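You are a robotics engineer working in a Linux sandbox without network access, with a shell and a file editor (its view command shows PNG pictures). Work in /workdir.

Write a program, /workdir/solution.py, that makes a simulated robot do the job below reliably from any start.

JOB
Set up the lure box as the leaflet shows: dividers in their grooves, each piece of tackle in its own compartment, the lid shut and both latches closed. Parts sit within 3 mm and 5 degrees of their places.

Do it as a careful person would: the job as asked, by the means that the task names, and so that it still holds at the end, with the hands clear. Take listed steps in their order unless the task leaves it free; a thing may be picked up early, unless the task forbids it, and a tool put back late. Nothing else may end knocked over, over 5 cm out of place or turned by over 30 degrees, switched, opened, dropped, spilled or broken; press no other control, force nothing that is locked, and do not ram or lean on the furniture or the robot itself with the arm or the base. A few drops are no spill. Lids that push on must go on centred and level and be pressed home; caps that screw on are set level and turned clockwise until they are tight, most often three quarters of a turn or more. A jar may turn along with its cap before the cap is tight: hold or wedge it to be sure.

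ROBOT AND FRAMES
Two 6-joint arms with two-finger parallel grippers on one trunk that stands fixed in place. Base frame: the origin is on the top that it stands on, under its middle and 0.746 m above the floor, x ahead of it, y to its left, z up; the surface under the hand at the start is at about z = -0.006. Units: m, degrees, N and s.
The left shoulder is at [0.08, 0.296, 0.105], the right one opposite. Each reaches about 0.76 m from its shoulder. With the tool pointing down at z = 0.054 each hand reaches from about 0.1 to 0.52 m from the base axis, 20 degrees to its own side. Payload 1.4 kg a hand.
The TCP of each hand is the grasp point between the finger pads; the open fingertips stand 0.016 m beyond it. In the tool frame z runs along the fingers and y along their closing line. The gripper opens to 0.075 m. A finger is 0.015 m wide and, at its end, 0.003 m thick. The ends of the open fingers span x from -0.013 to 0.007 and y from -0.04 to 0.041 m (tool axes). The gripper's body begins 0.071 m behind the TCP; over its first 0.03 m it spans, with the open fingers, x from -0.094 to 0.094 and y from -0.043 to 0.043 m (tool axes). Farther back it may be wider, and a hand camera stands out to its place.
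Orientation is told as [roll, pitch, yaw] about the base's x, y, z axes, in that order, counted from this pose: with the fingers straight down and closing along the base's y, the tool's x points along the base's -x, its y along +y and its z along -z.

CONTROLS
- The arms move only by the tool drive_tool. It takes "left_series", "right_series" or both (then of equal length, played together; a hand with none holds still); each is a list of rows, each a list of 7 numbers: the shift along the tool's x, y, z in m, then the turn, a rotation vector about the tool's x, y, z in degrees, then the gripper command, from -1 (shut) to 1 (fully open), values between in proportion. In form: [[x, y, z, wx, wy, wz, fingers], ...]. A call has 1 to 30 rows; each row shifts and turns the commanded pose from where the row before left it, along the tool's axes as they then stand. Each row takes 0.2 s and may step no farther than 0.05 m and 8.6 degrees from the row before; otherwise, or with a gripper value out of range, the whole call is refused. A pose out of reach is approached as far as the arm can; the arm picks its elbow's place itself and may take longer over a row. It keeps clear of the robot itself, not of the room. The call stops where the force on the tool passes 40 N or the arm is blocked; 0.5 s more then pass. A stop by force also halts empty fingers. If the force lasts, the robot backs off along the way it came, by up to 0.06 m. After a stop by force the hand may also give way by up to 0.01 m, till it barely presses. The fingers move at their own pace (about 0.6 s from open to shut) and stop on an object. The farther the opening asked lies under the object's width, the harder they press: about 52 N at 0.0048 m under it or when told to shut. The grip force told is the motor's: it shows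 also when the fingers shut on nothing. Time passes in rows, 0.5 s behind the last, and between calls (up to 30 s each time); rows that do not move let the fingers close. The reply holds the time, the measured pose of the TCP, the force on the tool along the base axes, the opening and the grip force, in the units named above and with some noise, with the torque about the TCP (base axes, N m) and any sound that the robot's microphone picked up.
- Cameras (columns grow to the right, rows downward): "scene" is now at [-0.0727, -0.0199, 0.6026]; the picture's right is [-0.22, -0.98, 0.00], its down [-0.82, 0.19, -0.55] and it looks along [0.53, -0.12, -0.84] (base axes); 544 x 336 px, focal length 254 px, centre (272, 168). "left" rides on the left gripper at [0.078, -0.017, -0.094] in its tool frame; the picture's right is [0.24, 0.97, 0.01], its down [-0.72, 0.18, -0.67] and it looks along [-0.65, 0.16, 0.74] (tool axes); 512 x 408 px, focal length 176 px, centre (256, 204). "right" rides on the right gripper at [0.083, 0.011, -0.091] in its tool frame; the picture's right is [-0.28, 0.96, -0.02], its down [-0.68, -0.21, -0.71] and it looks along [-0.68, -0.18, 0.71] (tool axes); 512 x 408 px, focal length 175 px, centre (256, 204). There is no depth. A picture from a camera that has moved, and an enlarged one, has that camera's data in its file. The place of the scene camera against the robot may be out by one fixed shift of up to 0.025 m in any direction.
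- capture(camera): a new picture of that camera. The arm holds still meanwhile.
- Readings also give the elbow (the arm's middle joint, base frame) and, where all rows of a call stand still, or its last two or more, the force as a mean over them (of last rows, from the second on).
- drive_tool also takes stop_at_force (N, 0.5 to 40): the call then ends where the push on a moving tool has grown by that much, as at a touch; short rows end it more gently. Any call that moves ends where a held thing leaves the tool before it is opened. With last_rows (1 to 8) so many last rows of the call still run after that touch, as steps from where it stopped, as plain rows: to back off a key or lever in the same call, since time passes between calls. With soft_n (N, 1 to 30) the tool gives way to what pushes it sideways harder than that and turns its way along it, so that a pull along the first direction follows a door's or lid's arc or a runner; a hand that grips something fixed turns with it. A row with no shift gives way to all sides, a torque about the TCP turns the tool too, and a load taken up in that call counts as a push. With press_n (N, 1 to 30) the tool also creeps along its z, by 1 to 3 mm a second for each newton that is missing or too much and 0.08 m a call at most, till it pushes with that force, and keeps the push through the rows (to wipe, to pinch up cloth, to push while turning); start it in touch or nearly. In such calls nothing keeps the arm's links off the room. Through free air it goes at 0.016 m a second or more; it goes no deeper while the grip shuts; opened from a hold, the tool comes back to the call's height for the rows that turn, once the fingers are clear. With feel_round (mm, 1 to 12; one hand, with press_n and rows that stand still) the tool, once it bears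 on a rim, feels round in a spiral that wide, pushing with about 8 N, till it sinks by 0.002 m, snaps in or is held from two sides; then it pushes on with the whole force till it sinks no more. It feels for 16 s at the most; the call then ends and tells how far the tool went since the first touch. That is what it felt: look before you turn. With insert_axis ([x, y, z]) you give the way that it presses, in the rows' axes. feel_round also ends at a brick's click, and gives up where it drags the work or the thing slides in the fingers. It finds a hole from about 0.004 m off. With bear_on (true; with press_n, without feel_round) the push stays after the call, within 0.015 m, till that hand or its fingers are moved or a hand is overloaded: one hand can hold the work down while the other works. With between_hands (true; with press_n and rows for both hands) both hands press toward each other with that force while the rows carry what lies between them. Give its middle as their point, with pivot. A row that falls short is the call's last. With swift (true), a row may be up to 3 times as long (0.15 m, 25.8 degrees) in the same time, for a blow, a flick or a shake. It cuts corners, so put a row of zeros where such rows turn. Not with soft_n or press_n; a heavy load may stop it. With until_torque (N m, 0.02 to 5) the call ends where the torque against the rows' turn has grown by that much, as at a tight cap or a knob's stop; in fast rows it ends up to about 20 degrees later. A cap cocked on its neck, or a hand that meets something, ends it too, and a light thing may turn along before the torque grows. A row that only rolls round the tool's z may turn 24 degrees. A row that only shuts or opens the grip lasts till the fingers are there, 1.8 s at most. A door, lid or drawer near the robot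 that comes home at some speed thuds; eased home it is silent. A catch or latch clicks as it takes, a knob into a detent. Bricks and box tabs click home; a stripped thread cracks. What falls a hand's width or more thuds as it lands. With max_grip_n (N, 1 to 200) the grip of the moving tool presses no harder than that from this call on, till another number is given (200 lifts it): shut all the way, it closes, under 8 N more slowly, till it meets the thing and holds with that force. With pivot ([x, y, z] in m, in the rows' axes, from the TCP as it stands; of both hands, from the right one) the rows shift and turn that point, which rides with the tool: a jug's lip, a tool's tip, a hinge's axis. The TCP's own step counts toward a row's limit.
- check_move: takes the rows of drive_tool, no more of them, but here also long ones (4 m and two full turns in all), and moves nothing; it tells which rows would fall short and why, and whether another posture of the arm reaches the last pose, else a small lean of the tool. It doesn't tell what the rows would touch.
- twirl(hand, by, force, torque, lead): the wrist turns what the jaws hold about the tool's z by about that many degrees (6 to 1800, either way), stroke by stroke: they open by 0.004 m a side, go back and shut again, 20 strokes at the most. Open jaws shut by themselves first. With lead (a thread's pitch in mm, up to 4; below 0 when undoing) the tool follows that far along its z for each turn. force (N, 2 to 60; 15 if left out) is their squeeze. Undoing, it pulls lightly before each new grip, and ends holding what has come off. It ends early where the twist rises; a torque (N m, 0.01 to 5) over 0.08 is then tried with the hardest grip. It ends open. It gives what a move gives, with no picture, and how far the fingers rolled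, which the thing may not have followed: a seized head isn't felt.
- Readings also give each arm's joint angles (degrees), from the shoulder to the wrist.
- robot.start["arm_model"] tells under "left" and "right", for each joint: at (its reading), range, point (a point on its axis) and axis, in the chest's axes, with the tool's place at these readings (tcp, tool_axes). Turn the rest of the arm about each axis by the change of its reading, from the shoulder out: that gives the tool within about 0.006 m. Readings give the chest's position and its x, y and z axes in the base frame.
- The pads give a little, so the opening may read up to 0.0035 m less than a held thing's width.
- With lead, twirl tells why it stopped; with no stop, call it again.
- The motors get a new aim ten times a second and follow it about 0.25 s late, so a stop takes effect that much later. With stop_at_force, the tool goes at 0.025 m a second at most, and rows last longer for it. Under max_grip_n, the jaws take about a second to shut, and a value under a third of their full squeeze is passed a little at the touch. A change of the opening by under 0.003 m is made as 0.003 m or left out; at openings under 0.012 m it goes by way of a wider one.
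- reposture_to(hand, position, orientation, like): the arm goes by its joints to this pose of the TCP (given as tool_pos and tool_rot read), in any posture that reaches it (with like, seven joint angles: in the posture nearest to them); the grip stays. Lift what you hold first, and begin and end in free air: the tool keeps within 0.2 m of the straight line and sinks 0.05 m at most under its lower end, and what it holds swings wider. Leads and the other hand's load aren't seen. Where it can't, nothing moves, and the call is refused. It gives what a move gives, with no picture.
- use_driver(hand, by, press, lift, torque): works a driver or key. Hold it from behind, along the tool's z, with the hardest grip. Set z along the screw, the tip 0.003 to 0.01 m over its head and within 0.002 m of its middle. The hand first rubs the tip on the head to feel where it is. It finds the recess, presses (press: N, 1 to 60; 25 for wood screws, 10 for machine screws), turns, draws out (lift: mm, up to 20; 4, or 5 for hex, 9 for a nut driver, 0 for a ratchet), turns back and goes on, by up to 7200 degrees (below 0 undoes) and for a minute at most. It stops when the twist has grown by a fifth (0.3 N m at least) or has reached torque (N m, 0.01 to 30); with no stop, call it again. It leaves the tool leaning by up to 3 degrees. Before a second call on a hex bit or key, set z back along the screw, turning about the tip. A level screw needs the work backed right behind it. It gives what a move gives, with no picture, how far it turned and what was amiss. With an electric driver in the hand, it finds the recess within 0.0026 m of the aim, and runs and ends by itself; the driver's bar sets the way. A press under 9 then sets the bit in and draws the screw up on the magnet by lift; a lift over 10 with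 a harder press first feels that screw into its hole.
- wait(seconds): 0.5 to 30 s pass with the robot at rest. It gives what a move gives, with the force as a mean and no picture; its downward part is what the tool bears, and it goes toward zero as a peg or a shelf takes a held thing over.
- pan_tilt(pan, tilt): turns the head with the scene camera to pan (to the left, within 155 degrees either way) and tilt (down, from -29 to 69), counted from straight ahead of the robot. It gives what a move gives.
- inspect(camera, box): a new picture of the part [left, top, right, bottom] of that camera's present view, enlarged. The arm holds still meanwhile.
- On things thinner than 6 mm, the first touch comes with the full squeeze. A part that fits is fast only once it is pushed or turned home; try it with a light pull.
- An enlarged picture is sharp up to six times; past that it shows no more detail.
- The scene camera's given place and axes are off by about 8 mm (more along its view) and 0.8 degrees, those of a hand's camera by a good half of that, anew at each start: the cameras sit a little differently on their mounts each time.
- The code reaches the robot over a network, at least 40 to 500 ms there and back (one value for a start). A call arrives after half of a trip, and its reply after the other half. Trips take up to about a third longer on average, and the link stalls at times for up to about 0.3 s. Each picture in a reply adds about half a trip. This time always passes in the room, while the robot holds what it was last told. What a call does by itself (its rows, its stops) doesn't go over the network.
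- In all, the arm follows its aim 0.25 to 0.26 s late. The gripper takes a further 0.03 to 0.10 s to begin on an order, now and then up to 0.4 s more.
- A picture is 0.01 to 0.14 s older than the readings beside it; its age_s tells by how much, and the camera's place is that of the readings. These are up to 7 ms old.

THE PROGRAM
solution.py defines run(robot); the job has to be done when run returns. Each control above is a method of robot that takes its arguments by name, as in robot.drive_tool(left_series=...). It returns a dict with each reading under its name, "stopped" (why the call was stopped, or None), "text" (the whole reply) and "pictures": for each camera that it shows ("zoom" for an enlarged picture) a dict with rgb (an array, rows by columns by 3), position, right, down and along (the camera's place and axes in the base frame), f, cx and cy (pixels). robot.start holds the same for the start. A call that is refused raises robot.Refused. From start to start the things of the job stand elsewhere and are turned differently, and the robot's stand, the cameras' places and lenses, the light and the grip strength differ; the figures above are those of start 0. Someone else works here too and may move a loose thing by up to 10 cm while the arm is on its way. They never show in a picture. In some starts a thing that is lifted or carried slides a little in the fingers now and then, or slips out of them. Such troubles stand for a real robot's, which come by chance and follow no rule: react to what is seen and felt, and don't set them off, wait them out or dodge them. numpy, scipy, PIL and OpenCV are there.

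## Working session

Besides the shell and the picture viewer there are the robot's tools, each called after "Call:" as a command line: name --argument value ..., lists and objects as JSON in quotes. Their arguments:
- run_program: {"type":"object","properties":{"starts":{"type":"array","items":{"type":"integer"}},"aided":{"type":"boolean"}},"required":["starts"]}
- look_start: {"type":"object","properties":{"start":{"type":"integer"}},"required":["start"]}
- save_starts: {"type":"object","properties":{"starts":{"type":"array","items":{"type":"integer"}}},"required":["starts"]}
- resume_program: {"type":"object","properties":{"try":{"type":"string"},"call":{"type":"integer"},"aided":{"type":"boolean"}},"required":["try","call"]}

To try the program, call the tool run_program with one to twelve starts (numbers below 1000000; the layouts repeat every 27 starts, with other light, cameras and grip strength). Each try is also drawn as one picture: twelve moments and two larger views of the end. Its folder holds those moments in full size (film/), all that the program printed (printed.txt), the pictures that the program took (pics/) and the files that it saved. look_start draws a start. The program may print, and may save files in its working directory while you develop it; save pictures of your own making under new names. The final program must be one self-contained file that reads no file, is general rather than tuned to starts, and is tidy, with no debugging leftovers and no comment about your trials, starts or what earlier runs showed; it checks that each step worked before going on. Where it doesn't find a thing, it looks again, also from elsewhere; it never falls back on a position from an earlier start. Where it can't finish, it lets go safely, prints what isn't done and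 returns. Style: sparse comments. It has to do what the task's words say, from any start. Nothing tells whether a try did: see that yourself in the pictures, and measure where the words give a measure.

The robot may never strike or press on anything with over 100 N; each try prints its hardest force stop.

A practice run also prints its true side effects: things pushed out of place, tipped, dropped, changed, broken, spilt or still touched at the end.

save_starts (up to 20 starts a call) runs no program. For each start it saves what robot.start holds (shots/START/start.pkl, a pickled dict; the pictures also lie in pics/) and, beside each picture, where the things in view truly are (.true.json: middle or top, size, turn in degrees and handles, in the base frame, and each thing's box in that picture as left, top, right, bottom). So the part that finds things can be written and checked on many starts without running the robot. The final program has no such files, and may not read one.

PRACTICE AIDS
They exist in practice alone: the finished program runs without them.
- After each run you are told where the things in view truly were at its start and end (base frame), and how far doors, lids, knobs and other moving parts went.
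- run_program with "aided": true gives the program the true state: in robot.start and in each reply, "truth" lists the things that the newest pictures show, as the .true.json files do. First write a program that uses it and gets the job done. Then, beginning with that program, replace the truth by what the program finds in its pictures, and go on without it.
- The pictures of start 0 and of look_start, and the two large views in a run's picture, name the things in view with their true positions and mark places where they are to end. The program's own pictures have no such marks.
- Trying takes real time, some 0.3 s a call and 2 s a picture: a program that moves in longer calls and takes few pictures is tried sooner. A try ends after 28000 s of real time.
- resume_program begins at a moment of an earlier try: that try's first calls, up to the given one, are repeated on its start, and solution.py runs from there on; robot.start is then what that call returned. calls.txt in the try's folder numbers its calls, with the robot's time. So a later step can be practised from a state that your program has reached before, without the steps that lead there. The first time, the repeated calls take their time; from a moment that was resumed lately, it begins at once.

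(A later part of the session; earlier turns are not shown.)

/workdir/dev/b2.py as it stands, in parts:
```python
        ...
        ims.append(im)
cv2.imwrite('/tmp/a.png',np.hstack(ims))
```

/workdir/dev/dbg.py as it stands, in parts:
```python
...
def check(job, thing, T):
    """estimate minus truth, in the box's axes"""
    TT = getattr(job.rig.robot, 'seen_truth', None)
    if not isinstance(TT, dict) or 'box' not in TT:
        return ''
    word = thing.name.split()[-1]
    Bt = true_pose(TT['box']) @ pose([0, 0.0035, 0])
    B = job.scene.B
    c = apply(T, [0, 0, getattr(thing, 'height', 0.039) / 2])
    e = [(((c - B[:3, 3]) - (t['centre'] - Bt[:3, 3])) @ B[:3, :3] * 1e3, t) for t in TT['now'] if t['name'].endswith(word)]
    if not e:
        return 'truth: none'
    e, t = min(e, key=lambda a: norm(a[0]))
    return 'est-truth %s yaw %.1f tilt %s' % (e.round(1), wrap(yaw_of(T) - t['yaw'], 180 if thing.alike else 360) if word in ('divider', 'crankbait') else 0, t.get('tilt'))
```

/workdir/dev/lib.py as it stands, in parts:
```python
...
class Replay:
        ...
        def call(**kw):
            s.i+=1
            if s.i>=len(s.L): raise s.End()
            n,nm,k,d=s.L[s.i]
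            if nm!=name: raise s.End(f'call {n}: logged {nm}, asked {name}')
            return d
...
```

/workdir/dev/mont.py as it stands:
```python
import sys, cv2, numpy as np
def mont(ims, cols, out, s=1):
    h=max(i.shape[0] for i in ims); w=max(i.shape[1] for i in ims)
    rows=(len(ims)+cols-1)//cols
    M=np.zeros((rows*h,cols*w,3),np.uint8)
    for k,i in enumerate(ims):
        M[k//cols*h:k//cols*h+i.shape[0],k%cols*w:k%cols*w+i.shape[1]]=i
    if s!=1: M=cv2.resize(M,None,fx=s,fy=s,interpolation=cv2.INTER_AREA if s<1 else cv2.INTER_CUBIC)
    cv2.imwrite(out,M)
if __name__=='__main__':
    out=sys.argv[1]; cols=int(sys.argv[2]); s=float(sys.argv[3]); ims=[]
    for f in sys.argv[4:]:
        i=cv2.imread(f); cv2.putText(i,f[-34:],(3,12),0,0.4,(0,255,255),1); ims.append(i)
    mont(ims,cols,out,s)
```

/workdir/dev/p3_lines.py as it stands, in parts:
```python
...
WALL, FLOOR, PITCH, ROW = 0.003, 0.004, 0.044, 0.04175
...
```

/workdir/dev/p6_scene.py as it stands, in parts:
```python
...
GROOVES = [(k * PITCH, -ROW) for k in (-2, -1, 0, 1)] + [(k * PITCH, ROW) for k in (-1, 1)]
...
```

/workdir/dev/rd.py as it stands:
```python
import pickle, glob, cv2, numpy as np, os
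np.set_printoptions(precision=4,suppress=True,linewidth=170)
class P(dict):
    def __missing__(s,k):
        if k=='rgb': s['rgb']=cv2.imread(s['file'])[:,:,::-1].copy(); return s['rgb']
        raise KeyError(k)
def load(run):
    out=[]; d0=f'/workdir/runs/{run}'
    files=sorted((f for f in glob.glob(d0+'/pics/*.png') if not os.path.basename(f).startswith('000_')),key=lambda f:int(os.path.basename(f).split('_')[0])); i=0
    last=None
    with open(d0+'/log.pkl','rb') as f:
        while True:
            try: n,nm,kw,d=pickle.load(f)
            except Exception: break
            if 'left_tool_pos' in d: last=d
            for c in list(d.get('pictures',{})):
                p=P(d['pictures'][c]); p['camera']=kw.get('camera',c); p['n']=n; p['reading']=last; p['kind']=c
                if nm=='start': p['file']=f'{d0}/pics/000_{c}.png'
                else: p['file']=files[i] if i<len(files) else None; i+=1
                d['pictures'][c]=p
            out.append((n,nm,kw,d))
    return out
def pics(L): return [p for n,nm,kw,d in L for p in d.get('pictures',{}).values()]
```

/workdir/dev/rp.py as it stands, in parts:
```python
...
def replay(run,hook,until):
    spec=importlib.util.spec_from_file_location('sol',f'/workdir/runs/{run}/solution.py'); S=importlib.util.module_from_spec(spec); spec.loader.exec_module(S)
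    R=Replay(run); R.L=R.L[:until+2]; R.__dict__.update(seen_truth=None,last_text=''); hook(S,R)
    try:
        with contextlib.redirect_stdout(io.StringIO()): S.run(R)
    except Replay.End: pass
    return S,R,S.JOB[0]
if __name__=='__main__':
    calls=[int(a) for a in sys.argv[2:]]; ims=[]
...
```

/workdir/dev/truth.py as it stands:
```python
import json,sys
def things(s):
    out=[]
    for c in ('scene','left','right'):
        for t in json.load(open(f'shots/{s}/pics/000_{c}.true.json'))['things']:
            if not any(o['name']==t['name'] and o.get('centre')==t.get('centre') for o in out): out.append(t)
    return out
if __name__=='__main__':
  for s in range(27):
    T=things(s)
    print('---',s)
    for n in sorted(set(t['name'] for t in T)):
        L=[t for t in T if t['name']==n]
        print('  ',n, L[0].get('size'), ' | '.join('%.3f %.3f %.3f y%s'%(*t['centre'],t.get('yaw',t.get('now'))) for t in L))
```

Call:
run_program --starts '[108,110,112,114,115,116,117,118]' --aided true

```text
start 108: the program did not end by itself; ended at 76 s after 51 calls; force stops 0; side effects: none; picture: runs/029_start108/film.png
truly, at the start (base frame, m): lure box middle [0.358, -0.045, 0.013], turned 4.0 degrees; divider middle [0.463, -0.333, 0.016], turned -30.0 degrees; divider middle [0.492, -0.35, 0.016], turned -30.0 degrees; divider middle [0.522, -0.367, 0.016], turned -30.0 degrees; divider middle [0.551, -0.384, 0.016], turned -30.0 degrees; divider middle [0.581, -0.401, 0.016], turned -30.0 degrees; divider middle [0.621, -0.397, 0.016], turned -29.0 degrees; round bobber middle [0.33, -0.441, 0.008], turned -35.0 degrees; split shot tub middle [0.531, -0.217, 0.005], turned -176.0 degrees; round bobber middle [0.707, -0.245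, 0.008], turned 85.0 degrees; swivel tub middle [0.627, -0.259, 0.005], turned 138.0 degrees; leader spool middle [0.226, -0.245, 0.0], turned -155.0 degrees; small crankbait middle [0.168, 0.064, 0.0], turned -3.0 degrees; small crankbait middle [0.096, 0.1, 0.0], turned -145.0 degrees; small crankbait middle [0.101, -0.046, 0.0], turned 1.0 degrees; lure box lid middle [0.348, 0.102, 0.102], turned to 130.0 degrees (shut 0.0, open 130.0)
truly, at the end (base frame, m): lure box middle [0.358, -0.045, 0.013], turned 4.0 degrees; divider middle [0.463, -0.333, 0.016], turned -30.0 degrees; divider middle [0.551, -0.384, 0.016], turned -30.0 degrees; divider middle [0.581, -0.401, 0.016], turned -30.0 degrees; divider middle [0.621, -0.397, 0.016], turned -29.0 degrees; round bobber middle [0.33, -0.441, 0.008], turned -35.0 degrees; split shot tub middle [0.531, -0.217, 0.005], turned -176.0 degrees; round bobber middle [0.707, -0.245, 0.008], turned 85.0 degrees; swivel tub middle [0.627, -0.259, 0.005], turned 138.0 degrees; leader spool middle [0.226, -0.245, 0.0], turned -155.0 degrees; small crankbait middle [0.168, 0.064, 0.0], turned -3.0 degrees; small crankbait middle [0.096, 0.1, 0.0], turned -145.0 degrees; small crankbait middle [0.101, -0.046, 0.0], turned 1.0 degrees; lure box lid middle [0.348, 0.102, 0.102], turned to 130.0 degrees (shut 0.0, open 130.0); left lure box latch middle [0.291, -0.153, 0.019], turned to 70.0 degrees (shut 0.0, open 70.0); right lure box latch middle [0.441, -0.141, 0.019], turned to 70.0 degrees (shut 0.0, open 70.0)
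truly, parts that move: lure box lid turns from 0 (shut) to 130 (open) degrees: 130 at the start, 130 to 130 on the way, 130 at the end; left lure box latch turns from 0 (shut) to 70 (open) degrees: 70 at the start, 70 to 70 on the way, 70 at the end; right lure box latch turns from 0 (shut) to 70 (open) degrees: 70 at the start, 70 to 70 on the way, 70 at the end

start 110: the program ran to its end; ended at 4137 s after 2123 calls; force stops 0; side effects: none; picture: runs/029_start110/film.png
truly, at the start (base frame, m): lure box middle [0.319, -0.143, 0.02], turned -44.0 degrees; divider middle [0.421, -0.301, 0.023], turned -38.0 degrees; divider middle [0.448, -0.322, 0.023], turned -38.0 degrees; divider middle [0.475, -0.343, 0.023], turned -38.0 degrees; divider middle [0.501, -0.364, 0.023], turned -38.0 degrees; divider middle [0.528, -0.385, 0.023], turned -38.0 degrees; divider middle [0.554, -0.407, 0.023], turned -38.0 degrees; round bobber middle [0.327, -0.357, 0.015], turned 179.0 degrees; split shot tub middle [0.249, -0.25, 0.012], turned 87.0 degrees; round bobber middle [0.416, -0.532, 0.015], turned 133.0 degrees; swivel tub middle [0.114, -0.057, 0.012], turned -123.0 degrees; leader spool middle [0.53, -0.562, 0.007], turned -38.0 degrees; small crankbait middle [0.324, 0.048, 0.007], turned 139.0 degrees; small crankbait middle [0.14, 0.081, 0.007], turned -143.0 degrees; small crankbait middle [0.202, -0.329, 0.007], turned 24.0 degrees; lure box lid middle [0.422, -0.037, 0.109], turned to 130.0 degrees (shut 0.0, open 130.0)
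truly, at the end (base frame, m): lure box middle [0.316, -0.142, 0.02], turned -45.0 degrees; divider middle [0.258, -0.138, 0.021], turned -45.0 degrees; divider middle [0.227, -0.107, 0.021], turned -45.0 degrees; divider middle [0.289, -0.169, 0.021], turned -45.0 degrees; divider middle [0.32, -0.2, 0.021], turned -45.0 degrees; divider middle [0.317, -0.079, 0.021], turned -45.0 degrees; divider middle [0.379, -0.141, 0.021], turned -45.0 degrees; round bobber middle [0.21, -0.092, 0.019], turned -47.0 degrees; split shot tub middle [0.247, -0.12, 0.016], turned 87.0 degrees; round bobber middle [0.274, -0.152, 0.019], turned 135.0 degrees; swivel tub middle [0.31, -0.18, 0.016], turned 162.0 degrees; leader spool middle [0.354, -0.229, 0.011], turned 8.0 degrees; small crankbait middle [0.324, 0.048, 0.007], turned 139.0 degrees; small crankbait middle [0.347, -0.112, 0.011], turned -45.0 degrees; small crankbait middle [0.41, -0.173, 0.011], turned -44.0 degrees; lure box lid middle [0.42, -0.037, 0.109], turned to 130.0 degrees (shut 0.0, open 130.0)
truly, parts that move: lure box lid turns from 0 (shut) to 130 (open) degrees: 130 at the start, 130 to 130 on the way, 130 at the end; right lure box latch turns from 0 (shut) to 70 (open) degrees: 70 at the start, 70 to 70 on the way, 70 at the end; left lure box latch turns from 0 (shut) to 70 (open) degrees: 70 at the start, 70 to 70 on the way, 70 at the end
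BAD ['stow the orange crankbait: the orange crankbait is not where it was', 'check the compartments: the divider is out of reach', 'shut the lid: it did not come right in 9 tries'] 4143 315

start 112: the program did not end by itself; ended at 81 s after 49 calls; force stops 0; side effects: none; picture: runs/029_start112/film.png
truly, at the start (base frame, m): lure box middle [0.394, 0.042, 0.019], turned -27.0 degrees; divider middle [0.358, -0.245, 0.022], turned -54.0 degrees; divider middle [0.378, -0.272, 0.022], turned -54.0 degrees; divider middle [0.398, -0.3, 0.022], turned -54.0 degrees; divider middle [0.418, -0.327, 0.022], turned -54.0 degrees; divider middle [0.438, -0.355, 0.022], turned -54.0 degrees; divider middle [0.457, -0.382, 0.022], turned -54.0 degrees; round bobber middle [0.319, -0.346, 0.014], turned -24.0 degrees; split shot tub middle [0.136, -0.227, 0.011], turned -180.0 degrees; round bobber middle [0.496, -0.254, 0.014], turned -150.0 degrees; swivel tub middle [0.215, -0.042, 0.011], turned 88.0 degrees; leader spool middle [0.257, -0.131, 0.006], turned 5.0 degrees; small crankbait middle [0.137, -0.14, 0.006], turned -5.0 degrees; small crankbait middle [0.085, -0.041, 0.006], turned 26.0 degrees; small crankbait middle [0.159, 0.196, 0.006], turned -54.0 degrees; divider block middle [0.407, -0.313, 0.006], turned -54.0 degrees
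truly, at the end (base frame, m): lure box middle [0.394, 0.042, 0.019], turned -27.0 degrees; divider middle [0.358, -0.245, 0.022], turned -54.0 degrees; divider middle [0.378, -0.272, 0.022], turned -54.0 degrees; divider middle [0.398, -0.3, 0.022], turned -54.0 degrees; divider middle [0.418, -0.327, 0.022], turned -54.0 degrees; divider middle [0.438, -0.355, 0.022], turned -54.0 degrees; divider middle [0.457, -0.382, 0.022], turned -54.0 degrees; round bobber middle [0.319, -0.346, 0.014], turned -24.0 degrees; split shot tub middle [0.136, -0.227, 0.011], turned -180.0 degrees; round bobber middle [0.496, -0.254, 0.014], turned -150.0 degrees; swivel tub middle [0.215, -0.042, 0.011], turned 88.0 degrees; leader spool middle [0.257, -0.131, 0.006], turned 5.0 degrees; small crankbait middle [0.137, -0.14, 0.006], turned -5.0 degrees; small crankbait middle [0.085, -0.041, 0.006], turned 26.0 degrees; small crankbait middle [0.159, 0.196, 0.006], turned -54.0 degrees; divider block middle [0.407, -0.313, 0.006], turned -54.0 degrees
truly, parts that move: lure box lid turns from 0 (shut) to 130 (open) degrees: 130 at the start, 130 to 130 on the way, 130 at the end; right lure box latch turns from 0 (shut) to 70 (open) degrees: 70 at the start, 70 to 70 on the way, 70 at the end; left lure box latch turns from 0 (shut) to 70 (open) degrees: 70 at the start, 70 to 70 on the way, 70 at the end

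start 114: the program ran to its end; ended at 1218 s after 663 calls; force stops 0; side effects: none; picture: runs/029_start114/film.png
truly, at the start (base frame, m): lure box middle [0.347, -0.108, 0.018], turned -54.0 degrees; divider middle [0.31, -0.347, 0.021], turned -42.0 degrees; divider middle [0.342, -0.362, 0.021], turned -43.0 degrees; divider middle [0.369, -0.384, 0.021], turned -42.0 degrees; divider middle [0.386, -0.415, 0.021], turned -42.0 degrees; divider middle [0.412, -0.438, 0.021], turned -42.0 degrees; divider middle [0.437, -0.461, 0.021], turned -42.0 degrees; split shot tub middle [0.268, -0.313, 0.009], turned -9.0 degrees; round bobber middle [0.491, -0.284, 0.012], turned -109.0 degrees; swivel tub middle [0.584, -0.21, 0.009], turned -110.0 degrees; leader spool middle [0.203, -0.239, 0.004], turned -19.0 degrees; small crankbait middle [0.181, -0.008, 0.004], turned -124.0 degrees; small crankbait middle [0.11, 0.08, 0.004], turned -49.0 degrees; small crankbait middle [0.161, 0.169, 0.004], turned 133.0 degrees; right lure box latch middle [0.307, -0.228, 0.023], turned to 70.0 degrees (shut 0.0, open 70.0); divider block middle [0.373, -0.403, 0.004], turned -42.0 degrees
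truly, at the end (base frame, m): lure box middle [0.351, -0.105, 0.018], turned -54.0 degrees; divider middle [0.319, -0.128, 0.019], turned -54.0 degrees; divider middle [0.361, -0.043, 0.019], turned -54.0 degrees; divider middle [0.413, -0.115, 0.019], turned -54.0 degrees; divider middle [0.268, -0.056, 0.019], turned -54.0 degrees; divider middle [0.294, -0.092, 0.019], turned 126.0 degrees; divider middle [0.345, -0.164, 0.019], turned 126.0 degrees; split shot tub middle [0.279, -0.074, 0.013], turned -92.0 degrees; round bobber middle [0.306, -0.11, 0.016], turned -162.0 degrees; swivel tub middle [0.334, -0.145, 0.013], turned 17.0 degrees; leader spool middle [0.371, -0.199, 0.008], turned -57.0 degrees; small crankbait middle [0.334, -0.009, 0.008], turned -53.0 degrees; small crankbait middle [0.386, -0.081, 0.008], turned -53.0 degrees; small crankbait middle [0.437, -0.151, 0.008], turned -54.0 degrees; right lure box latch middle [0.312, -0.226, 0.023], turned to 70.0 degrees (shut 0.0, open 70.0); left lure box latch middle [0.224, -0.104, 0.023], turned to 70.0 degrees (shut 0.0, open 70.0)
truly, parts that move: right lure box latch turns from 0 (shut) to 70 (open) degrees: 70 at the start, 70 to 70 on the way, 70 at the end; lure box lid turns from 0 (shut) to 130 (open) degrees: 130 at the start, 130 to 130 on the way, 130 at the end; left lure box latch turns from 0 (shut) to 70 (open) degrees: 70 at the start, 70 to 70 on the way, 70 at the end

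start 115: the program did not end by itself; ended at 91 s after 63 calls; force stops 0; side effects: none; picture: runs/029_start115/film.png
truly, at the start (base frame, m): lure box middle [0.346, -0.062, 0.013], turned -42.0 degrees; divider middle [0.43, -0.313, 0.016], turned -39.0 degrees; divider middle [0.456, -0.334, 0.016], turned -39.0 degrees; divider middle [0.483, -0.356, 0.016], turned -39.0 degrees; divider middle [0.509, -0.377, 0.016], turned -39.0 degrees; divider middle [0.536, -0.399, 0.016], turned -39.0 degrees; divider middle [0.562, -0.42, 0.016], turned -39.0 degrees; round bobber middle [0.495, -0.186, 0.007], turned -95.0 degrees; split shot tub middle [0.304, -0.251, 0.004], turned -120.0 degrees; round bobber middle [0.625, -0.296, 0.007], turned -123.0 degrees; swivel tub middle [0.611, -0.167, 0.004], turned -134.0 degrees; leader spool middle [0.03, -0.158, -0.001], turned 153.0 degrees; small crankbait middle [0.199, -0.117, -0.001], turned 140.0 degrees; small crankbait middle [0.155, 0.089, -0.001], turned -100.0 degrees; small crankbait middle [0.343, 0.179, -0.001], turned 163.0 degrees; right lure box latch middle [0.333, -0.188, 0.019], turned to 70.0 degrees (shut 0.0, open 70.0)
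truly, at the end (base frame, m): lure box middle [0.346, -0.062, 0.013], turned -42.0 degrees; divider middle [0.43, -0.313, 0.016], turned -39.0 degrees; divider middle [0.456, -0.334, 0.016], turned -39.0 degrees; divider middle [0.483, -0.356, 0.016], turned -39.0 degrees; round bobber middle [0.495, -0.186, 0.007], turned -95.0 degrees; split shot tub middle [0.304, -0.251, 0.004], turned -120.0 degrees; round bobber middle [0.625, -0.296, 0.007], turned -123.0 degrees; swivel tub middle [0.611, -0.167, 0.004], turned -134.0 degrees; leader spool middle [0.03, -0.158, -0.001], turned 153.0 degrees; small crankbait middle [0.199, -0.117, -0.001], turned 140.0 degrees; small crankbait middle [0.155, 0.089, -0.001], turned -100.0 degrees; small crankbait middle [0.343, 0.179, -0.001], turned 163.0 degrees; lure box lid middle [0.444, 0.047, 0.102], turned to 130.0 degrees (shut 0.0, open 130.0)
truly, parts that move: right lure box latch turns from 0 (shut) to 70 (open) degrees: 70 at the start, 70 to 70 on the way, 70 at the end; lure box lid turns from 0 (shut) to 130 (open) degrees: 130 at the start, 130 to 130 on the way, 130 at the end; left lure box latch turns from 0 (shut) to 70 (open) degrees: 70 at the start, 70 to 70 on the way, 70 at the end

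start 116: the program ran to its end; ended at 1335 s after 793 calls; force stops 0; side effects: none; picture: runs/029_start116/film.png
truly, at the start (base frame, m): lure box middle [0.335, -0.082, 0.02], turned 50.0 degrees; divider middle [0.426, -0.294, 0.023], turned -37.0 degrees; divider middle [0.453, -0.315, 0.023], turned -37.0 degrees; divider middle [0.481, -0.335, 0.023], turned -37.0 degrees; divider middle [0.508, -0.355, 0.023], turned -37.0 degrees; divider middle [0.535, -0.376, 0.023], turned -37.0 degrees; divider middle [0.562, -0.396, 0.023], turned -37.0 degrees; round bobber middle [0.291, -0.284, 0.014], turned 21.0 degrees; split shot tub middle [0.498, -0.17, 0.011], turned -163.0 degrees; round bobber middle [0.417, -0.436, 0.014], turned 143.0 degrees; swivel tub middle [0.149, 0.003, 0.011], turned 104.0 degrees; leader spool middle [0.646, -0.326, 0.006], turned -34.0 degrees; small crankbait middle [0.215, 0.026, 0.006], turned -38.0 degrees; small crankbait middle [0.223, 0.18, 0.006], turned -156.0 degrees; small crankbait middle [0.167, -0.294, 0.006], turned 41.0 degrees; left lure box latch middle [0.364, -0.206, 0.025], turned to 70.0 degrees (shut 0.0, open 70.0)
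truly, at the end (base frame, m): lure box middle [0.342, -0.08, 0.02], turned 49.0 degrees; divider middle [0.342, -0.139, 0.021], turned 49.0 degrees; divider middle [0.313, -0.172, 0.021], turned 49.0 degrees; divider middle [0.371, -0.106, 0.021], turned 49.0 degrees; divider middle [0.4, -0.072, 0.021], turned 49.0 degrees; divider middle [0.279, -0.084, 0.021], turned 49.0 degrees; divider middle [0.337, -0.017, 0.021], turned 49.0 degrees; round bobber middle [0.299, -0.19, 0.018], turned 70.0 degrees; split shot tub middle [0.328, -0.155, 0.015], turned -114.0 degrees; round bobber middle [0.356, -0.123, 0.018], turned -169.0 degrees; swivel tub middle [0.386, -0.088, 0.015], turned 108.0 degrees; leader spool middle [0.429, -0.038, 0.01], turned 105.0 degrees; small crankbait middle [0.252, -0.119, 0.01], turned 50.0 degrees; small crankbait middle [0.31, -0.05, 0.01], turned 49.0 degrees; small crankbait middle [0.364, 0.012, 0.01], turned 50.0 degrees; left lure box latch middle [0.37, -0.204, 0.025], turned to 70.0 degrees (shut 0.0, open 70.0)
truly, parts that move: left lure box latch turns from 0 (shut) to 70 (open) degrees: 70 at the start, 70 to 70 on the way, 70 at the end; lure box lid turns from 0 (shut) to 130 (open) degrees: 130 at the start, 93.2 to 130 on the way, 93.2 at the end; right lure box latch turns from 0 (shut) to 70 (open) degrees: 70 at the start, 70 to 70 on the way, 70 at the end

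start 117: the program did not end by itself; ended at 83 s after 49 calls; force stops 0; side effects: none; picture: runs/029_start117/film.png
truly, at the start (base frame, m): lure box middle [0.311, -0.098, 0.014], turned -50.0 degrees; divider middle [0.492, -0.238, 0.017], turned -40.0 degrees; divider middle [0.518, -0.259, 0.017], turned -40.0 degrees; divider middle [0.531, -0.293, 0.017], turned -40.0 degrees; divider middle [0.57, -0.303, 0.017], turned -40.0 degrees; divider middle [0.596, -0.325, 0.017], turned -40.0 degrees; divider middle [0.622, -0.347, 0.017], turned -40.0 degrees; round bobber middle [0.428, -0.007, 0.008], turned 4.0 degrees; split shot tub middle [0.437, -0.375, 0.005], turned 59.0 degrees; round bobber middle [0.629, -0.214, 0.008], turned -62.0 degrees; swivel tub middle [0.328, -0.34, 0.005], turned 132.0 degrees; leader spool middle [0.19, 0.146, 0.0], turned -86.0 degrees; small crankbait middle [0.043, -0.134, 0.0], turned -10.0 degrees; small crankbait middle [0.199, -0.171, 0.0], turned 152.0 degrees; small crankbait middle [0.031, 0.138, 0.0], turned -93.0 degrees; lure box lid middle [0.423, -0.004, 0.102], turned to 130.0 degrees (shut 0.0, open 130.0)
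truly, at the end (base frame, m): lure box middle [0.311, -0.098, 0.014], turned -50.0 degrees; divider middle [0.492, -0.238, 0.017], turned -40.0 degrees; divider middle [0.518, -0.259, 0.017], turned -40.0 degrees; divider middle [0.531, -0.293, 0.017], turned -40.0 degrees; divider middle [0.57, -0.303, 0.017], turned -40.0 degrees; divider middle [0.596, -0.325, 0.017], turned -40.0 degrees; divider middle [0.622, -0.347, 0.017], turned -40.0 degrees; round bobber middle [0.428, -0.007, 0.008], turned 4.0 degrees; split shot tub middle [0.437, -0.375, 0.005], turned 59.0 degrees; round bobber middle [0.629, -0.214, 0.008], turned -62.0 degrees; swivel tub middle [0.328, -0.34, 0.005], turned 132.0 degrees; leader spool middle [0.19, 0.146, 0.0], turned -86.0 degrees; small crankbait middle [0.043, -0.134, 0.0], turned -10.0 degrees; small crankbait middle [0.199, -0.171, 0.0], turned 152.0 degrees; small crankbait middle [0.031, 0.138, 0.0], turned -93.0 degrees; right lure box latch middle [0.281, -0.222, 0.019], turned to 70.0 degrees (shut 0.0, open 70.0)
truly, parts that move: lure box lid turns from 0 (shut) to 130 (open) degrees: 130 at the start, 130 to 130 on the way, 130 at the end; right lure box latch turns from 0 (shut) to 70 (open) degrees: 70 at the start, 70 to 70 on the way, 70 at the end; left lure box latch turns from 0 (shut) to 70 (open) degrees: 70 at the start, 70 to 70 on the way, 70 at the end

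start 118: the program ran to its end; ended at 1299 s after 727 calls; force stops 0; side effects: none; picture: runs/029_start118/film.png
truly, at the start (base frame, m): lure box middle [0.41, -0.121, 0.022], turned -45.0 degrees; divider middle [0.476, -0.379, 0.025], turned -8.0 degrees; divider middle [0.51, -0.384, 0.025], turned -8.0 degrees; divider middle [0.543, -0.389, 0.025], turned -8.0 degrees; divider middle [0.577, -0.394, 0.025], turned -8.0 degrees; divider middle [0.611, -0.399, 0.025], turned -8.0 degrees; divider middle [0.644, -0.403, 0.025], turned -8.0 degrees; round bobber middle [0.659, -0.536, 0.016], turned -162.0 degrees; split shot tub middle [0.577, -0.265, 0.013], turned -178.0 degrees; round bobber middle [0.731, -0.427, 0.016], turned 139.0 degrees; swivel tub middle [0.374, -0.397, 0.013], turned -121.0 degrees; leader spool middle [0.252, -0.25, 0.008], turned 37.0 degrees; small crankbait middle [0.117, -0.159, 0.008], turned 31.0 degrees; small crankbait middle [0.294, 0.145, 0.008], turned 123.0 degrees; small crankbait middle [0.258, 0.039, 0.008], turned 47.0 degrees; lure box lid middle [0.513, -0.016, 0.111], turned to 130.0 degrees (shut 0.0, open 130.0)
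truly, at the end (base frame, m): lure box middle [0.41, -0.112, 0.022], turned -46.0 degrees; divider middle [0.321, -0.075, 0.023], turned 134.0 degrees; divider middle [0.351, -0.107, 0.023], turned -46.0 degrees; divider middle [0.382, -0.139, 0.023], turned -46.0 degrees; divider middle [0.413, -0.171, 0.023], turned -46.0 degrees; divider middle [0.412, -0.05, 0.023], turned -46.0 degrees; divider middle [0.473, -0.113, 0.023], turned -46.0 degrees; round bobber middle [0.306, -0.061, 0.02], turned -89.0 degrees; split shot tub middle [0.338, -0.091, 0.017], turned 136.0 degrees; round bobber middle [0.367, -0.123, 0.02], turned 137.0 degrees; swivel tub middle [0.396, -0.155, 0.017], turned -168.0 degrees; leader spool middle [0.443, -0.203, 0.012], turned 80.0 degrees; small crankbait middle [0.38, -0.019, 0.012], turned -46.0 degrees; small crankbait middle [0.443, -0.086, 0.012], turned -45.0 degrees; small crankbait middle [0.503, -0.147, 0.012], turned -46.0 degrees; left lure box latch middle [0.284, -0.129, 0.028], turned to 70.0 degrees (shut 0.0, open 70.0)
truly, parts that move: lure box lid turns from 0 (shut) to 130 (open) degrees: 130 at the start, 130 to 130 on the way, 130 at the end; right lure box latch turns from 0 (shut) to 70 (open) degrees: 70 at the start, 70 to 70 on the way, 70 at the end; left lure box latch turns from 0 (shut) to 70 (open) degrees: 70 at the start, 70 to 70 on the way, 70 at the end
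```

```bash
cd /workdir/runs; for s in 108 112 115 117; do tail -c 300 029_start$s/printed.txt; tail -2 029_start$s/out.txt | cut -c1-150; tail -1 029_start$s/calls.txt; done; free -m; cat /sys/fs/cgroup/memory.max /sys/fs/cgroup/memory.peak /sys/fs/cgroup/memory.events 2>/dev/null; df -h /workdir | tail -1; du -sh /workdir/runs
```

```text
51 76 found white crankbait [ 0.103 -0.046 -0.007] 0.018 0.941 0.559
51 76 rack [ 0.541 -0.374 -0.007] -29.206 0.469
51 75.8 s inspect
48 76 == fit divider 1
48 76 plan divider 13.041 14.000 14.598
49 80.5 s drive_tool
47 69 rack [ 0.499 -0.361 -0.006] -38.224 0.504
52 83 go right [-125.    0.   65.   75.    0.    0.] 2 None
63 90.5 s inspect
49 74 found white crankbait [ 0.03   0.139 -0.005] -94.042 0.933 0.544
49 74 rack [ 0.558 -0.289 -0.005] -39.815 0.386
49 83.2 s inspect
               total        used        free      shared  buff/cache   available
Mem:            3984         356        3566          13         290        3628
Swap:              0           0           0
/dev/vda        252G  3.2G   78G   4% /
1.4G	/workdir/runs
```

```bash
cd /workdir/runs; for s in 114 116 118; do echo "-- $s"; sed -n '/== shut/,/Traceback/p' 029_start$s/out.txt | cut -c1-170; done; echo; sed -n '/== shut/,$p' 029_start110/out.txt | head -14 | cut -c1-170
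```

```text
-- 114
647 1155 == shut the lid
647 1155 stroke lid_stroke 16.317 right (-0.112, 40, 35, 180, 0)
648 1163 go right [ 55.  26.  72.  44.  12. -75.] 12 None
649 1163 box right 0.598 [-0.1  0.4  0.   0.   0.   0.2]
653 1182 box right 0.391 [0. 0. 0. 0. 0. 0.]
653 1182 box right 0.389 [0. 0. 0. 0. 0. 0.]
653 1182 stroke lid_stroke 16.317 right (0.044, 40, 35, 0, 0)
655 1193 go right [22. 24. 76. 42. -9. 79.] 11 None
656 1193 box right 0.643 [-1.8  2.6  0.   0.   0.  -1.3]
660 1212 box right 0.407 [ 1.4  1.7 -0.   0.   0.   1.1]
660 1212 Traceback (most recent call last):
-- 116
782 1298 == shut the lid
782 1298 stroke lid_stroke 15.746 right (-0.044, 0, 20, 0, -30)
783 1304 go left [-12. -15.  70.  70.   0.   0.] 2 None
785 1313 go right [73. -5. 92. 65. 11. 21.] 2 None
786 1313 box right 0.486 [ 0.3 -1.2  0.   0.   0.   0. ]
788 1327 HEARD thud
790 1331 box right 0.638 [-1.2  1.3  0.   0.   0.   0.1]
790 1331 Traceback (most recent call last):
-- 118
711 1237 == shut the lid
711 1237 stroke lid_stroke 16.317 right (-0.044, 40, 35, 180, 0)
713 1249 go right [ 41.  24.  74.  42.  -3. -93.] 20 None
714 1249 box right 0.606 [-0.4  0.3  0.   0.   0.   0.2]
718 1268 box right 0.405 [ 0.5  1.6  0.   0.   0.  -0.6]
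718 1268 lid 7 [-0.466 -0.463 -0.446] [0.063 0.092 0.148]
718 1268 stroke lid_stroke 16.317 right (-0.112, 40, 35, 0, 0)
719 1275 go right [38. 25. 73. 43. -5. 85.] 2 None
720 1275 box right 0.712 [-0.8  0.8 -0.   0.   0.  -0.3]
724 1294 box right 0.452 [ 0.1  2.1 -0.1  0.   0.  -1. ]
724 1294 Traceback (most recent call last):

2061 3869 == shut the lid
2061 3869 stroke lid_stroke 16.515 right (-0.112, 20, 35, 0, 0)
2063 3889 go right [44. 28. 57. 76. -1. 89.] 18 None
2064 3889 box right 0.526 [-0.7  0.2  0.   0.   0.   0.1]
2068 3909 box right 0.466 [-0.8  0.4 -0.   0.   0.  -0. ]
2068 3909 lid 10 [0.043 0.057 0.088] [-0.013 -0.01  -0.005]
2068 3909 stroke lid_stroke 16.512 right (-0.112, 20, 35, 0, 0)
2069 3915 go right [44. 28. 57. 76. -1. 90.] 2 None
2070 3915 box right 0.528 [ 0.5 -0.2  0.   0.   0.   0. ]
2074 3935 box right 0.465 [-0.7  0.3 -0.   0.   0.  -0. ]
2074 3935 lid 10 [0.046 0.06  0.096] [-0.017 -0.014 -0.005]
2074 3935 stroke lid_stroke 16.517 right (-0.112, 20, 35, 0, 0)
2075 3941 go right [44. 28. 57. 76. -1. 90.] 2 None
2076 3941 box right 0.528 [ 0.6 -0.  -0.   0.   0.   0.1]
```

```bash
cd /workdir/dev; dmesg 2>/dev/null | grep -i "killed process" | cut -c1-170; cat > v.py <<'EOF'
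"""v.py run call... : the pictures of these calls"""
import sys
from rd import *
def sheet(ims,w=480,h=380,per=3):
    out=[]
    for im in ims:
        k=min(w/im.shape[1],h/im.shape[0]); im=cv2.resize(im,None,fx=k,fy=k,interpolation=cv2.INTER_AREA); out.append(cv2.copyMakeBorder(im,0,h+1-im.shape[0],0,w+1-im.shape[1],0))
    out+=[out[0]*0]*(-len(out)%per if len(out)>per else 0)
    cv2.imwrite('/tmp/a.png',np.vstack([np.hstack(out[i:i+per]) for i in range(0,len(out),per)]))
if __name__=='__main__':
    ims=[]
    for a in sys.argv[1:]:
        if '_' in a: P={p['n']:p for p in pics(load(a))}; continue
        im=cv2.imread(P[int(a)]['file']); im=(255*(im/255)**.75).astype('u1'); cv2.putText(im,a,(5,20),0,.6,(255,0,255),2); ims.append(im)
    sheet(ims)
EOF
python3 v.py 029_start114 649 653 029_start116 786 790 029_start118 714 718; sed -n '649,654p' ../runs/029_start114/calls.txt; ls ../runs/029_start114/film
```

```text
649 1163.8 s capture
650 1171.2 s drive_tool
651 1178.3 s drive_tool
652 1182.3 s drive_tool
653 1182.8 s capture
654 1191.4 s drive_tool
00_0s.png
01_32s.png
02_110s.png
03_171s.png
04_271s.png
05_382s.png
06_517s.png
07_633s.png
08_734s.png
09_907s.png
10_1108s.png
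11_1218s.png
```

View /tmp/a.png

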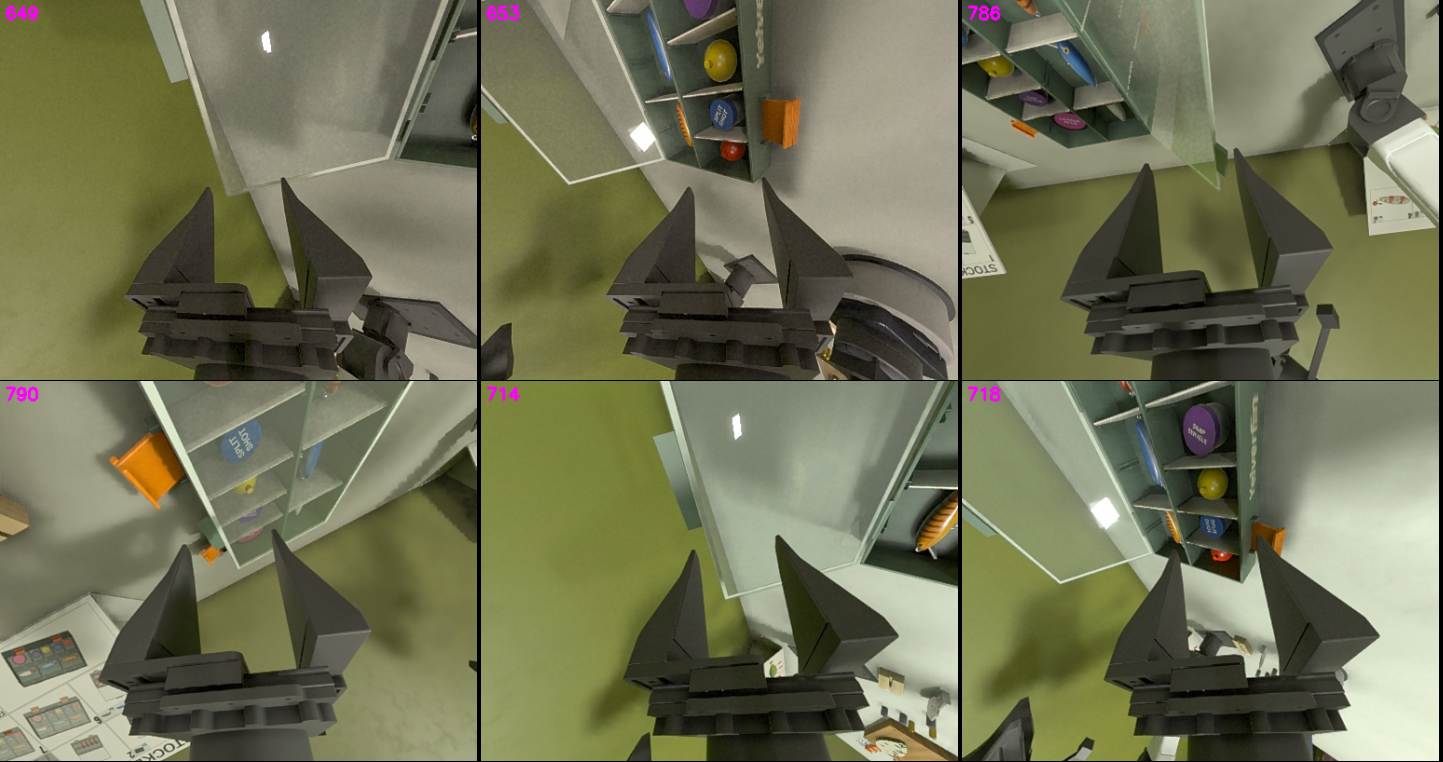

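```bash
cd /workdir/dev; python3 -c "
from rp import *
import resource
replay('029_start108',lambda S,R:0,51); print(resource.getrusage(0).ru_maxrss/1e3,'MB')"
cat > st.py <<'EOF'
"""short digest of runs: per step the calls used and the troubles; at the end the true errors"""
import sys,re,glob
from lib import *
TARGET={'divider':GROOVES,'bobber':[(-.1105,-ROW),(-.022,-ROW)],'split shot tub':[(-.066,-ROW)],'swivel tub':[(.022,-ROW)],'spool':[(.0885,-ROW)],'crankbait':[(k*PITCH+.0015,ROW-.001) for k in(-2,0,2)]}
for d in sorted(sum((glob.glob('/workdir/runs/%s*'%a) for a in sys.argv[1:]),[])):
    run=d.split('/')[-1]; lines=open(d+'/out.txt').read().split('\n'); o=[]; last=None
    for l in lines:
        w=l.split(' ',3)
        if len(w)<4 or not w[0].isdigit(): continue
        if w[2]=='==':
            step=''.join(x[0] for x in w[3].replace('the ','').split()[-2:]); n0=int(w[0]); plans=0; shown=False
        e=None
        if w[2]=='plan':
            plans+=1
            if plans==4: e='many'
        if w[2] in('TROUBLE','FAILED','LOST','STOPPED','SLIDE','NO','SHORT','Traceback','HEARD','SLIP','NOTE'): e=(w[2][0] if w[2] in('TROUBLE','HEARD') else w[2])+':'+w[3].replace('the ','')[-30:]*(w[2] in('TROUBLE','HEARD','STOPPED','NOTE'))+w[3][:5]*(w[2]=='SLIDE')
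        if e and e!=last: o.append(('' if shown else '| %s@%s '%(step,w[0]))+e); shown=True
        elif e: o[-1]+='+'
        last=e or last
    print(run[4:].replace('start',''),lines[-2].split(' ')[0],' '.join(o)[:700])
EOF
python3 st.py 029_start110 029_start114 029_start116 029_start118; cd ../runs; for s in 114 116 118; do sed -n '/== check/,/== shut/p' 029_start$s/out.txt | grep ' seat ' | head -14 | awk '{$1="";$2="";$3="";print}' | sed 's/ \+/ /g; s/tilt.*//; s/est-truth/E/; s/crankbait//; s/\[ /[/g; s/ \]/]/g'; done | cut -c1-90
```

```text
1008.244 MB
110 2117 | d3@156 T:rs did not get hold of divider | oc@506 T: crankbait is not where it was++ many T: crankbait is not where it was+++++ FAILED: | cc@860 NO: T:divider is out of reach NO: T:divider is out of reach NO: T:divider is out of reach many NO: T:divider is out of reach NO: T:divider is out of reach NO: T:divider is out of reach NO: T:divider is out of reach NO: T:divider is out of reach NO: T:divider is out of reach NO: T:divider is out of reach NO: T:divider is out of reach NO: T:divider is out of reach+ NO: T:divider is out of reach NO: T:divider is out of reach NO: T:divider is out of reach NO: T:divider is out of reach NO: T:divider is out of reach NO: T:divider is out of reach NO: T:di
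114  | d5@184 T:rs did not get hold of divider++ many T:rs did not get hold of divider T:divider is not where it was | st@359 many | sl@660 Traceback:
116  | st@394 T:swivel tub is not where it was | oc@506 SLIDE:box 5 | bb@741 SLIDE:box 1 | sl@788 H:thud Traceback:
118  | d3@130 SLIDE:rack  | d4@171 T:divider is not where it was | d5@208 T:rs did not get hold of divider | d6@244 SLIDE:rack + | cc@708 many | sl@724 Traceback:
 divider 0.461 [-0.9 -0.3 -0.4 -0.3 0. 0.1] E [-0.5 0.1 -0.9] yaw 0.0 
 divider 0.505 [0.1 -0. 0.3 -0.2 0. -0.] E [0. 0.3 -0.2] yaw -0.1 
 divider 0.587 [-0.2 0.3 0. -0.1 0.2 0.2] E [0. 1.5 -0.5] yaw 0.1 
 divider 0.543 [0.5 0.5 -0.1 -0. -0. 0.] E [1. 1.2 -0.6] yaw -0.1 
 divider 0.585 [-0.2 -0.1 0.6 -0.6 0.1 0.2] E [-0.4 0.1 0.1] yaw 0.2 
 divider 0.692 [0.3 0.1 0.2 -0.4 -0. 0.1] E [-0.2 1.1 -0.3] yaw -0.0 
 red bobber 0.623 [0.4 0.1 -0. 0. 0. -0.] E [-0.1 -0.5 -0.] yaw 0.0 
 split shot tub 0.565 [-1. -1.2 -0. 0. 0. 0.] E [-0.3 -0.1 -0.] yaw 0.0 
 yellow bobber 0.633 [-1. -0.7 0. 0. 0. 0.] E [0.2 -0.1 -0.] yaw 0.0 
 swivel tub 0.597 [0.5 0.9 -0. 0. 0. 0.] E [0.1 -0.1 -0.] yaw 0.0 
 leader spool 0.000 [0.2 -3.1 -0. 0. 0. 0.] E [0.9 -2.4 -0.] yaw 0.0 
 orange  0.332 [-0.4 0.4 -0. 0. 0. 2.6] E [1.5 3.6 -0.] yaw 1.5 
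 blue  0.324 [-0.3 0.8 0. 0. 0. 2.5] E [0.8 4.1 -0.] yaw 1.4 
 white  0.400 [0.1 -0.6 -0. 0. 0. -1.4] E [3.1 3.3 -0.] yaw -1.5 
 divider 0.440 [-0.3 -0.5 -0.2 -0.1 0. 0.1] E [0.3 -0.5 -0.7] yaw 0.2 
 divider 0.561 [-0.3 0.6 -1.1 0.1 -0.1 -0.] E [0.3 0.9 -1.6] yaw 0.1 
 divider 0.562 [0. 0.4 0.4 -0.1 0.2 0.] E [0.8 1.1 -0.1] yaw 0.1 
 divider 0.503 [0.4 -0.3 1.9 -0.1 0.1 -0.1] E [0.4 0.1 1.4] yaw 0.1 
 divider 0.330 [-0.2 -0.1 0.2 -0.3 0.1 0.] E [0.1 0.2 -0.3] yaw 0.1 
 divider 0.000 [-0. -0.2 -0.2 0. 0. -0.2] E [-0.4 -0. -0.7] yaw -0.1 
 red bobber 0.620 [-0.9 -0.8 -0. 0. 0. 0.] E [-0.1 0.4 0.] yaw 0.0 
 split shot tub 0.629 [-0.2 0.1 0. 0. 0. -0.] E [-0.4 0.4 0.] yaw 0.0 
 yellow bobber 0.726 [-1.4 0. -0. 0. 0. 0.] E [-0. 0.5 0.] yaw 0.0 
 swivel tub 0.654 [1.2 0.6 0. 0. 0. -0.] E [0.5 0.9 0.] yaw 0.0 
 leader spool 0.331 [1.3 -0.7 0. 0. 0. 0.] E [1.1 -0.7 0.] yaw 0.0 
 orange  0.291 [0.9 0.1 -0. 0. 0. -2.5] E [3.5 3.3 -0.] yaw -3.4 
 blue  0.000 [1.5 -0.3 -0. 0. 0. -1.] E [2. 1.7 -0.] yaw -0.9 
 white  0.601 [-1.3 -5.2 -0. 0. 0. -4.6] E [4.9 -3. -0.] yaw -5.5 
 divider 0.670 [-0.1 0. 1.8 -0. 0.1 0.3] E [-0.4 1.4 1.3] yaw -0.7 
 divider 0.511 [-0.1 0.1 1.8 -0.2 -0.2 0.2] E [-0.4 1.5 1.3] yaw -0.8 
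 divider 0.439 [0.3 0.1 0.9 0.1 -0.4 0.3] E [0.1 0. 0.4] yaw -0.7 
 divider 0.419 [0.6 -0.1 0.9 -0.2 -0. 0.] E [-0.7 -0.1 0.4] yaw -1.0 
 divider 0.419 [0.3 -0.7 0.3 -0.1 -0. 0.1] E [0.7 0. -0.2] yaw -1.0 
 divider 0.268 [-0.6 0.9 1.6 0.2 -0.1 0.2] E [0.2 0.1 1.1] yaw 0.2 
 red bobber 0.669 [1.7 -1.5 0. 0. 0. 0.] E [-0. 1.3 0.] yaw 0.0 
 split shot tub 0.555 [1.5 1.1 0. 0. 0. 0.] E [-0.2 0.3 0.] yaw 0.0 
 yellow bobber 0.628 [0.5 -0. -0. 0. 0. 0.] E [0.3 0.6 -0.] yaw 0.0 
 swivel tub 0.616 [-0.3 -1.2 -0. 0. 0. 0.] E [0.4 0.2 -0.] yaw 0.0 
 leader spool 0.519 [0.4 0.3 0. 0. 0. -0.] E [0.5 -0.5 0.] yaw 0.0 
 orange  0.425 [-0.9 -0.1 -0. 0. 0. 0.9] E [2.4 3.2 -0.] yaw -0.1 
 blue  0.000 [-0.4 -0.8 -0. 0. 0. -1.7] E [1.8 2.5 -0.] yaw -2.7 
 white  0.000 [1.2 0.2 0. 0. 0. -1.2] E [3. 1.4 0.] yaw -2.2 
```

```bash
cd /workdir/runs; cat > ../dev/sh.sh <<'EOF'
#!/bin/sh
# sh.sh run from to [exclude]
awk -v a=$2 -v b=$3 '$1>=a && $1<=b' /workdir/runs/$1/out.txt | grep -v " go \| box \| cal ${4:+\|$4}" | awk '{$2="";print}' | sed 's/ \+/ /g; s/est-truth/E/; s/crankbait/bait/; s/\[ /[/g; s/ \]/]/g; s/-0\. /0 /g; s/\b0\. /0 /g; s/ yaw 0.0//; s/ tilt 0$//; s/ None//' | cut -c1-160
EOF
chmod +x ../dev/sh.sh; ../dev/sh.sh 029_start110 146 157; ../dev/sh.sh 029_start114 175 222 found; ../dev/sh.sh 029_start118 198 208;  ../dev/sh.sh 029_start110 480 520 | tail -18
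```

```text
147 seat divider 0.770 [0.7 0.1 0.6 -0.1 -0.4 -0.1] E [-0.3 0.8 1.1] yaw -0.1 tilt 1
147 == fit divider 3
147 plan divider 12.883 14.000 15.571
150 take divider 12.883 right (0, 0, 270) 12.912 moved [7.6 -8.3 0 0 0 -0.5] E [-7.2 4.9 -1.] yaw -0.3 tilt 3
154 gripped 0.004 17.300 [-0.9, -0.5, -3.4]
156 TROUBLE the fingers did not get hold of the divider
156 plan divider 12.912 14.000 15.603
175 seat divider 0.714 [0.3 0.2 1.4 0 0 -0.] E [0.9 0.9 0.9] yaw -0.0
175 == fit divider 5
175 plan divider 13.041 13.760 14.598
178 take divider 12.020 right (-8, 0, 90) 12.020 moved [-1.9 -3.7 0 0 0 0.1] E [-4.5 -3.7 -0.8] yaw 0.2 tilt 8
182 gripped 0.010 16.800 [-8.1, 2.0, 35.8]
184 TROUBLE the fingers did not get hold of the divider
184 plan divider 13.041 13.760 14.598
187 take divider 12.020 right (-8, 0, 90) 12.020 moved [0.1 0.3 0 0 0 0.1] E [-4.4 -3.3 -0.8] yaw 0.3 tilt 8
191 gripped 0.012 16.600 [-6.4, 4.2, 38.2]
193 TROUBLE the fingers did not get hold of the divider
193 plan divider 13.041 13.760 14.598
196 take divider 12.020 right (-8, 0, 90) 12.020 moved [0 -0.1 0 0 0 -0.1] E [-4.4 -3.4 -0.8] yaw 0.2 tilt 8
200 gripped 0.001 0.000 [0.0, 0.4, -2.4]
202 TROUBLE the fingers did not get hold of the divider
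202 plan divider 13.041 13.760 14.598
205 take divider 12.020 right (-8, 0, 90) 12.020 moved [8.2 1.6 0 0 0 0.2] E [-6.9 -3.9 -0.8] yaw 1.3 tilt 8
209 gripped 0.001 0.000 [1.9, 0.8, 2.9]
211 TROUBLE the fingers did not get hold of the divider
211 plan divider 13.041 13.760 14.598
214 rack [0.395 -0.421 -0.003] -42.922 0.481
214 take divider 12.020 right (-8, 0, 90) 12.020 moved [20.6 5.5 0 0 0 -1.3] E [4.5 3.9 -0.8] tilt 8
214 TROUBLE the divider is not where it was
214 plan divider 13.041 13.760 14.598
217 take divider 12.020 right (-8, 0, 90) 12.020 moved [-0.5 -1.5 0 0 0 0.1] E [4.3 2.4 -0.8] yaw 0.1 tilt 8
220 gripped 0.001 1.600 [-0.1, 1.0, 4.0]
199 seat divider 0.722 [0.8 0 0.5 -0.3 -0.1 0.1] E [0.1 -0.8 -0.] yaw 0.1
199 == fit divider 5
199 plan divider 9.220 13.760 11.433
201 found red bobber [0.658 -0.532 0.001] 0.000 0.600 0.473
202 take divider 9.220 right (-36, 0, 270) 9.220 moved [-1.2 -1.7 0 0 0 -0.2] E [-1.3 0.5 -0.5] yaw -0.5
206 gripped 0.004 17.300 [-8.7, 4.3, -1.7]
208 TROUBLE the fingers did not get hold of the divider
208 plan divider 9.220 13.760 11.433
483 found white bait [0.203 -0.328 -0.] 17.446 0.563 0.413
483 stopover 10.016 [0.32 -0.4 -0.]
488 sight 0.270
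504 found orange bait [0.331 0.047 -0.] 138.814 0.939 0.416
506 TROUBLE the orange bait is not where it was
506 plan orange bait 2.222 14.000 -inf
512 found white bait [0.203 -0.328 -0.] 17.872 0.583 0.410
512 stopover 6.364 [0.32 -0.4 -0.]
518 sight 0.242
```

```bash
cd /workdir/dev; (python3 rp.py 029_start110 150 159 488 && cp /tmp/a.png /tmp/b.png); python3 rp.py 029_start114 178 205 217; python3 -c "
import cv2,numpy as np
a,b=cv2.imread('/tmp/a.png'),cv2.imread('/tmp/b.png'); cv2.imwrite('/tmp/a.png',np.vstack([b[:381],a[:381]]))"
```

```text
(no output)
```

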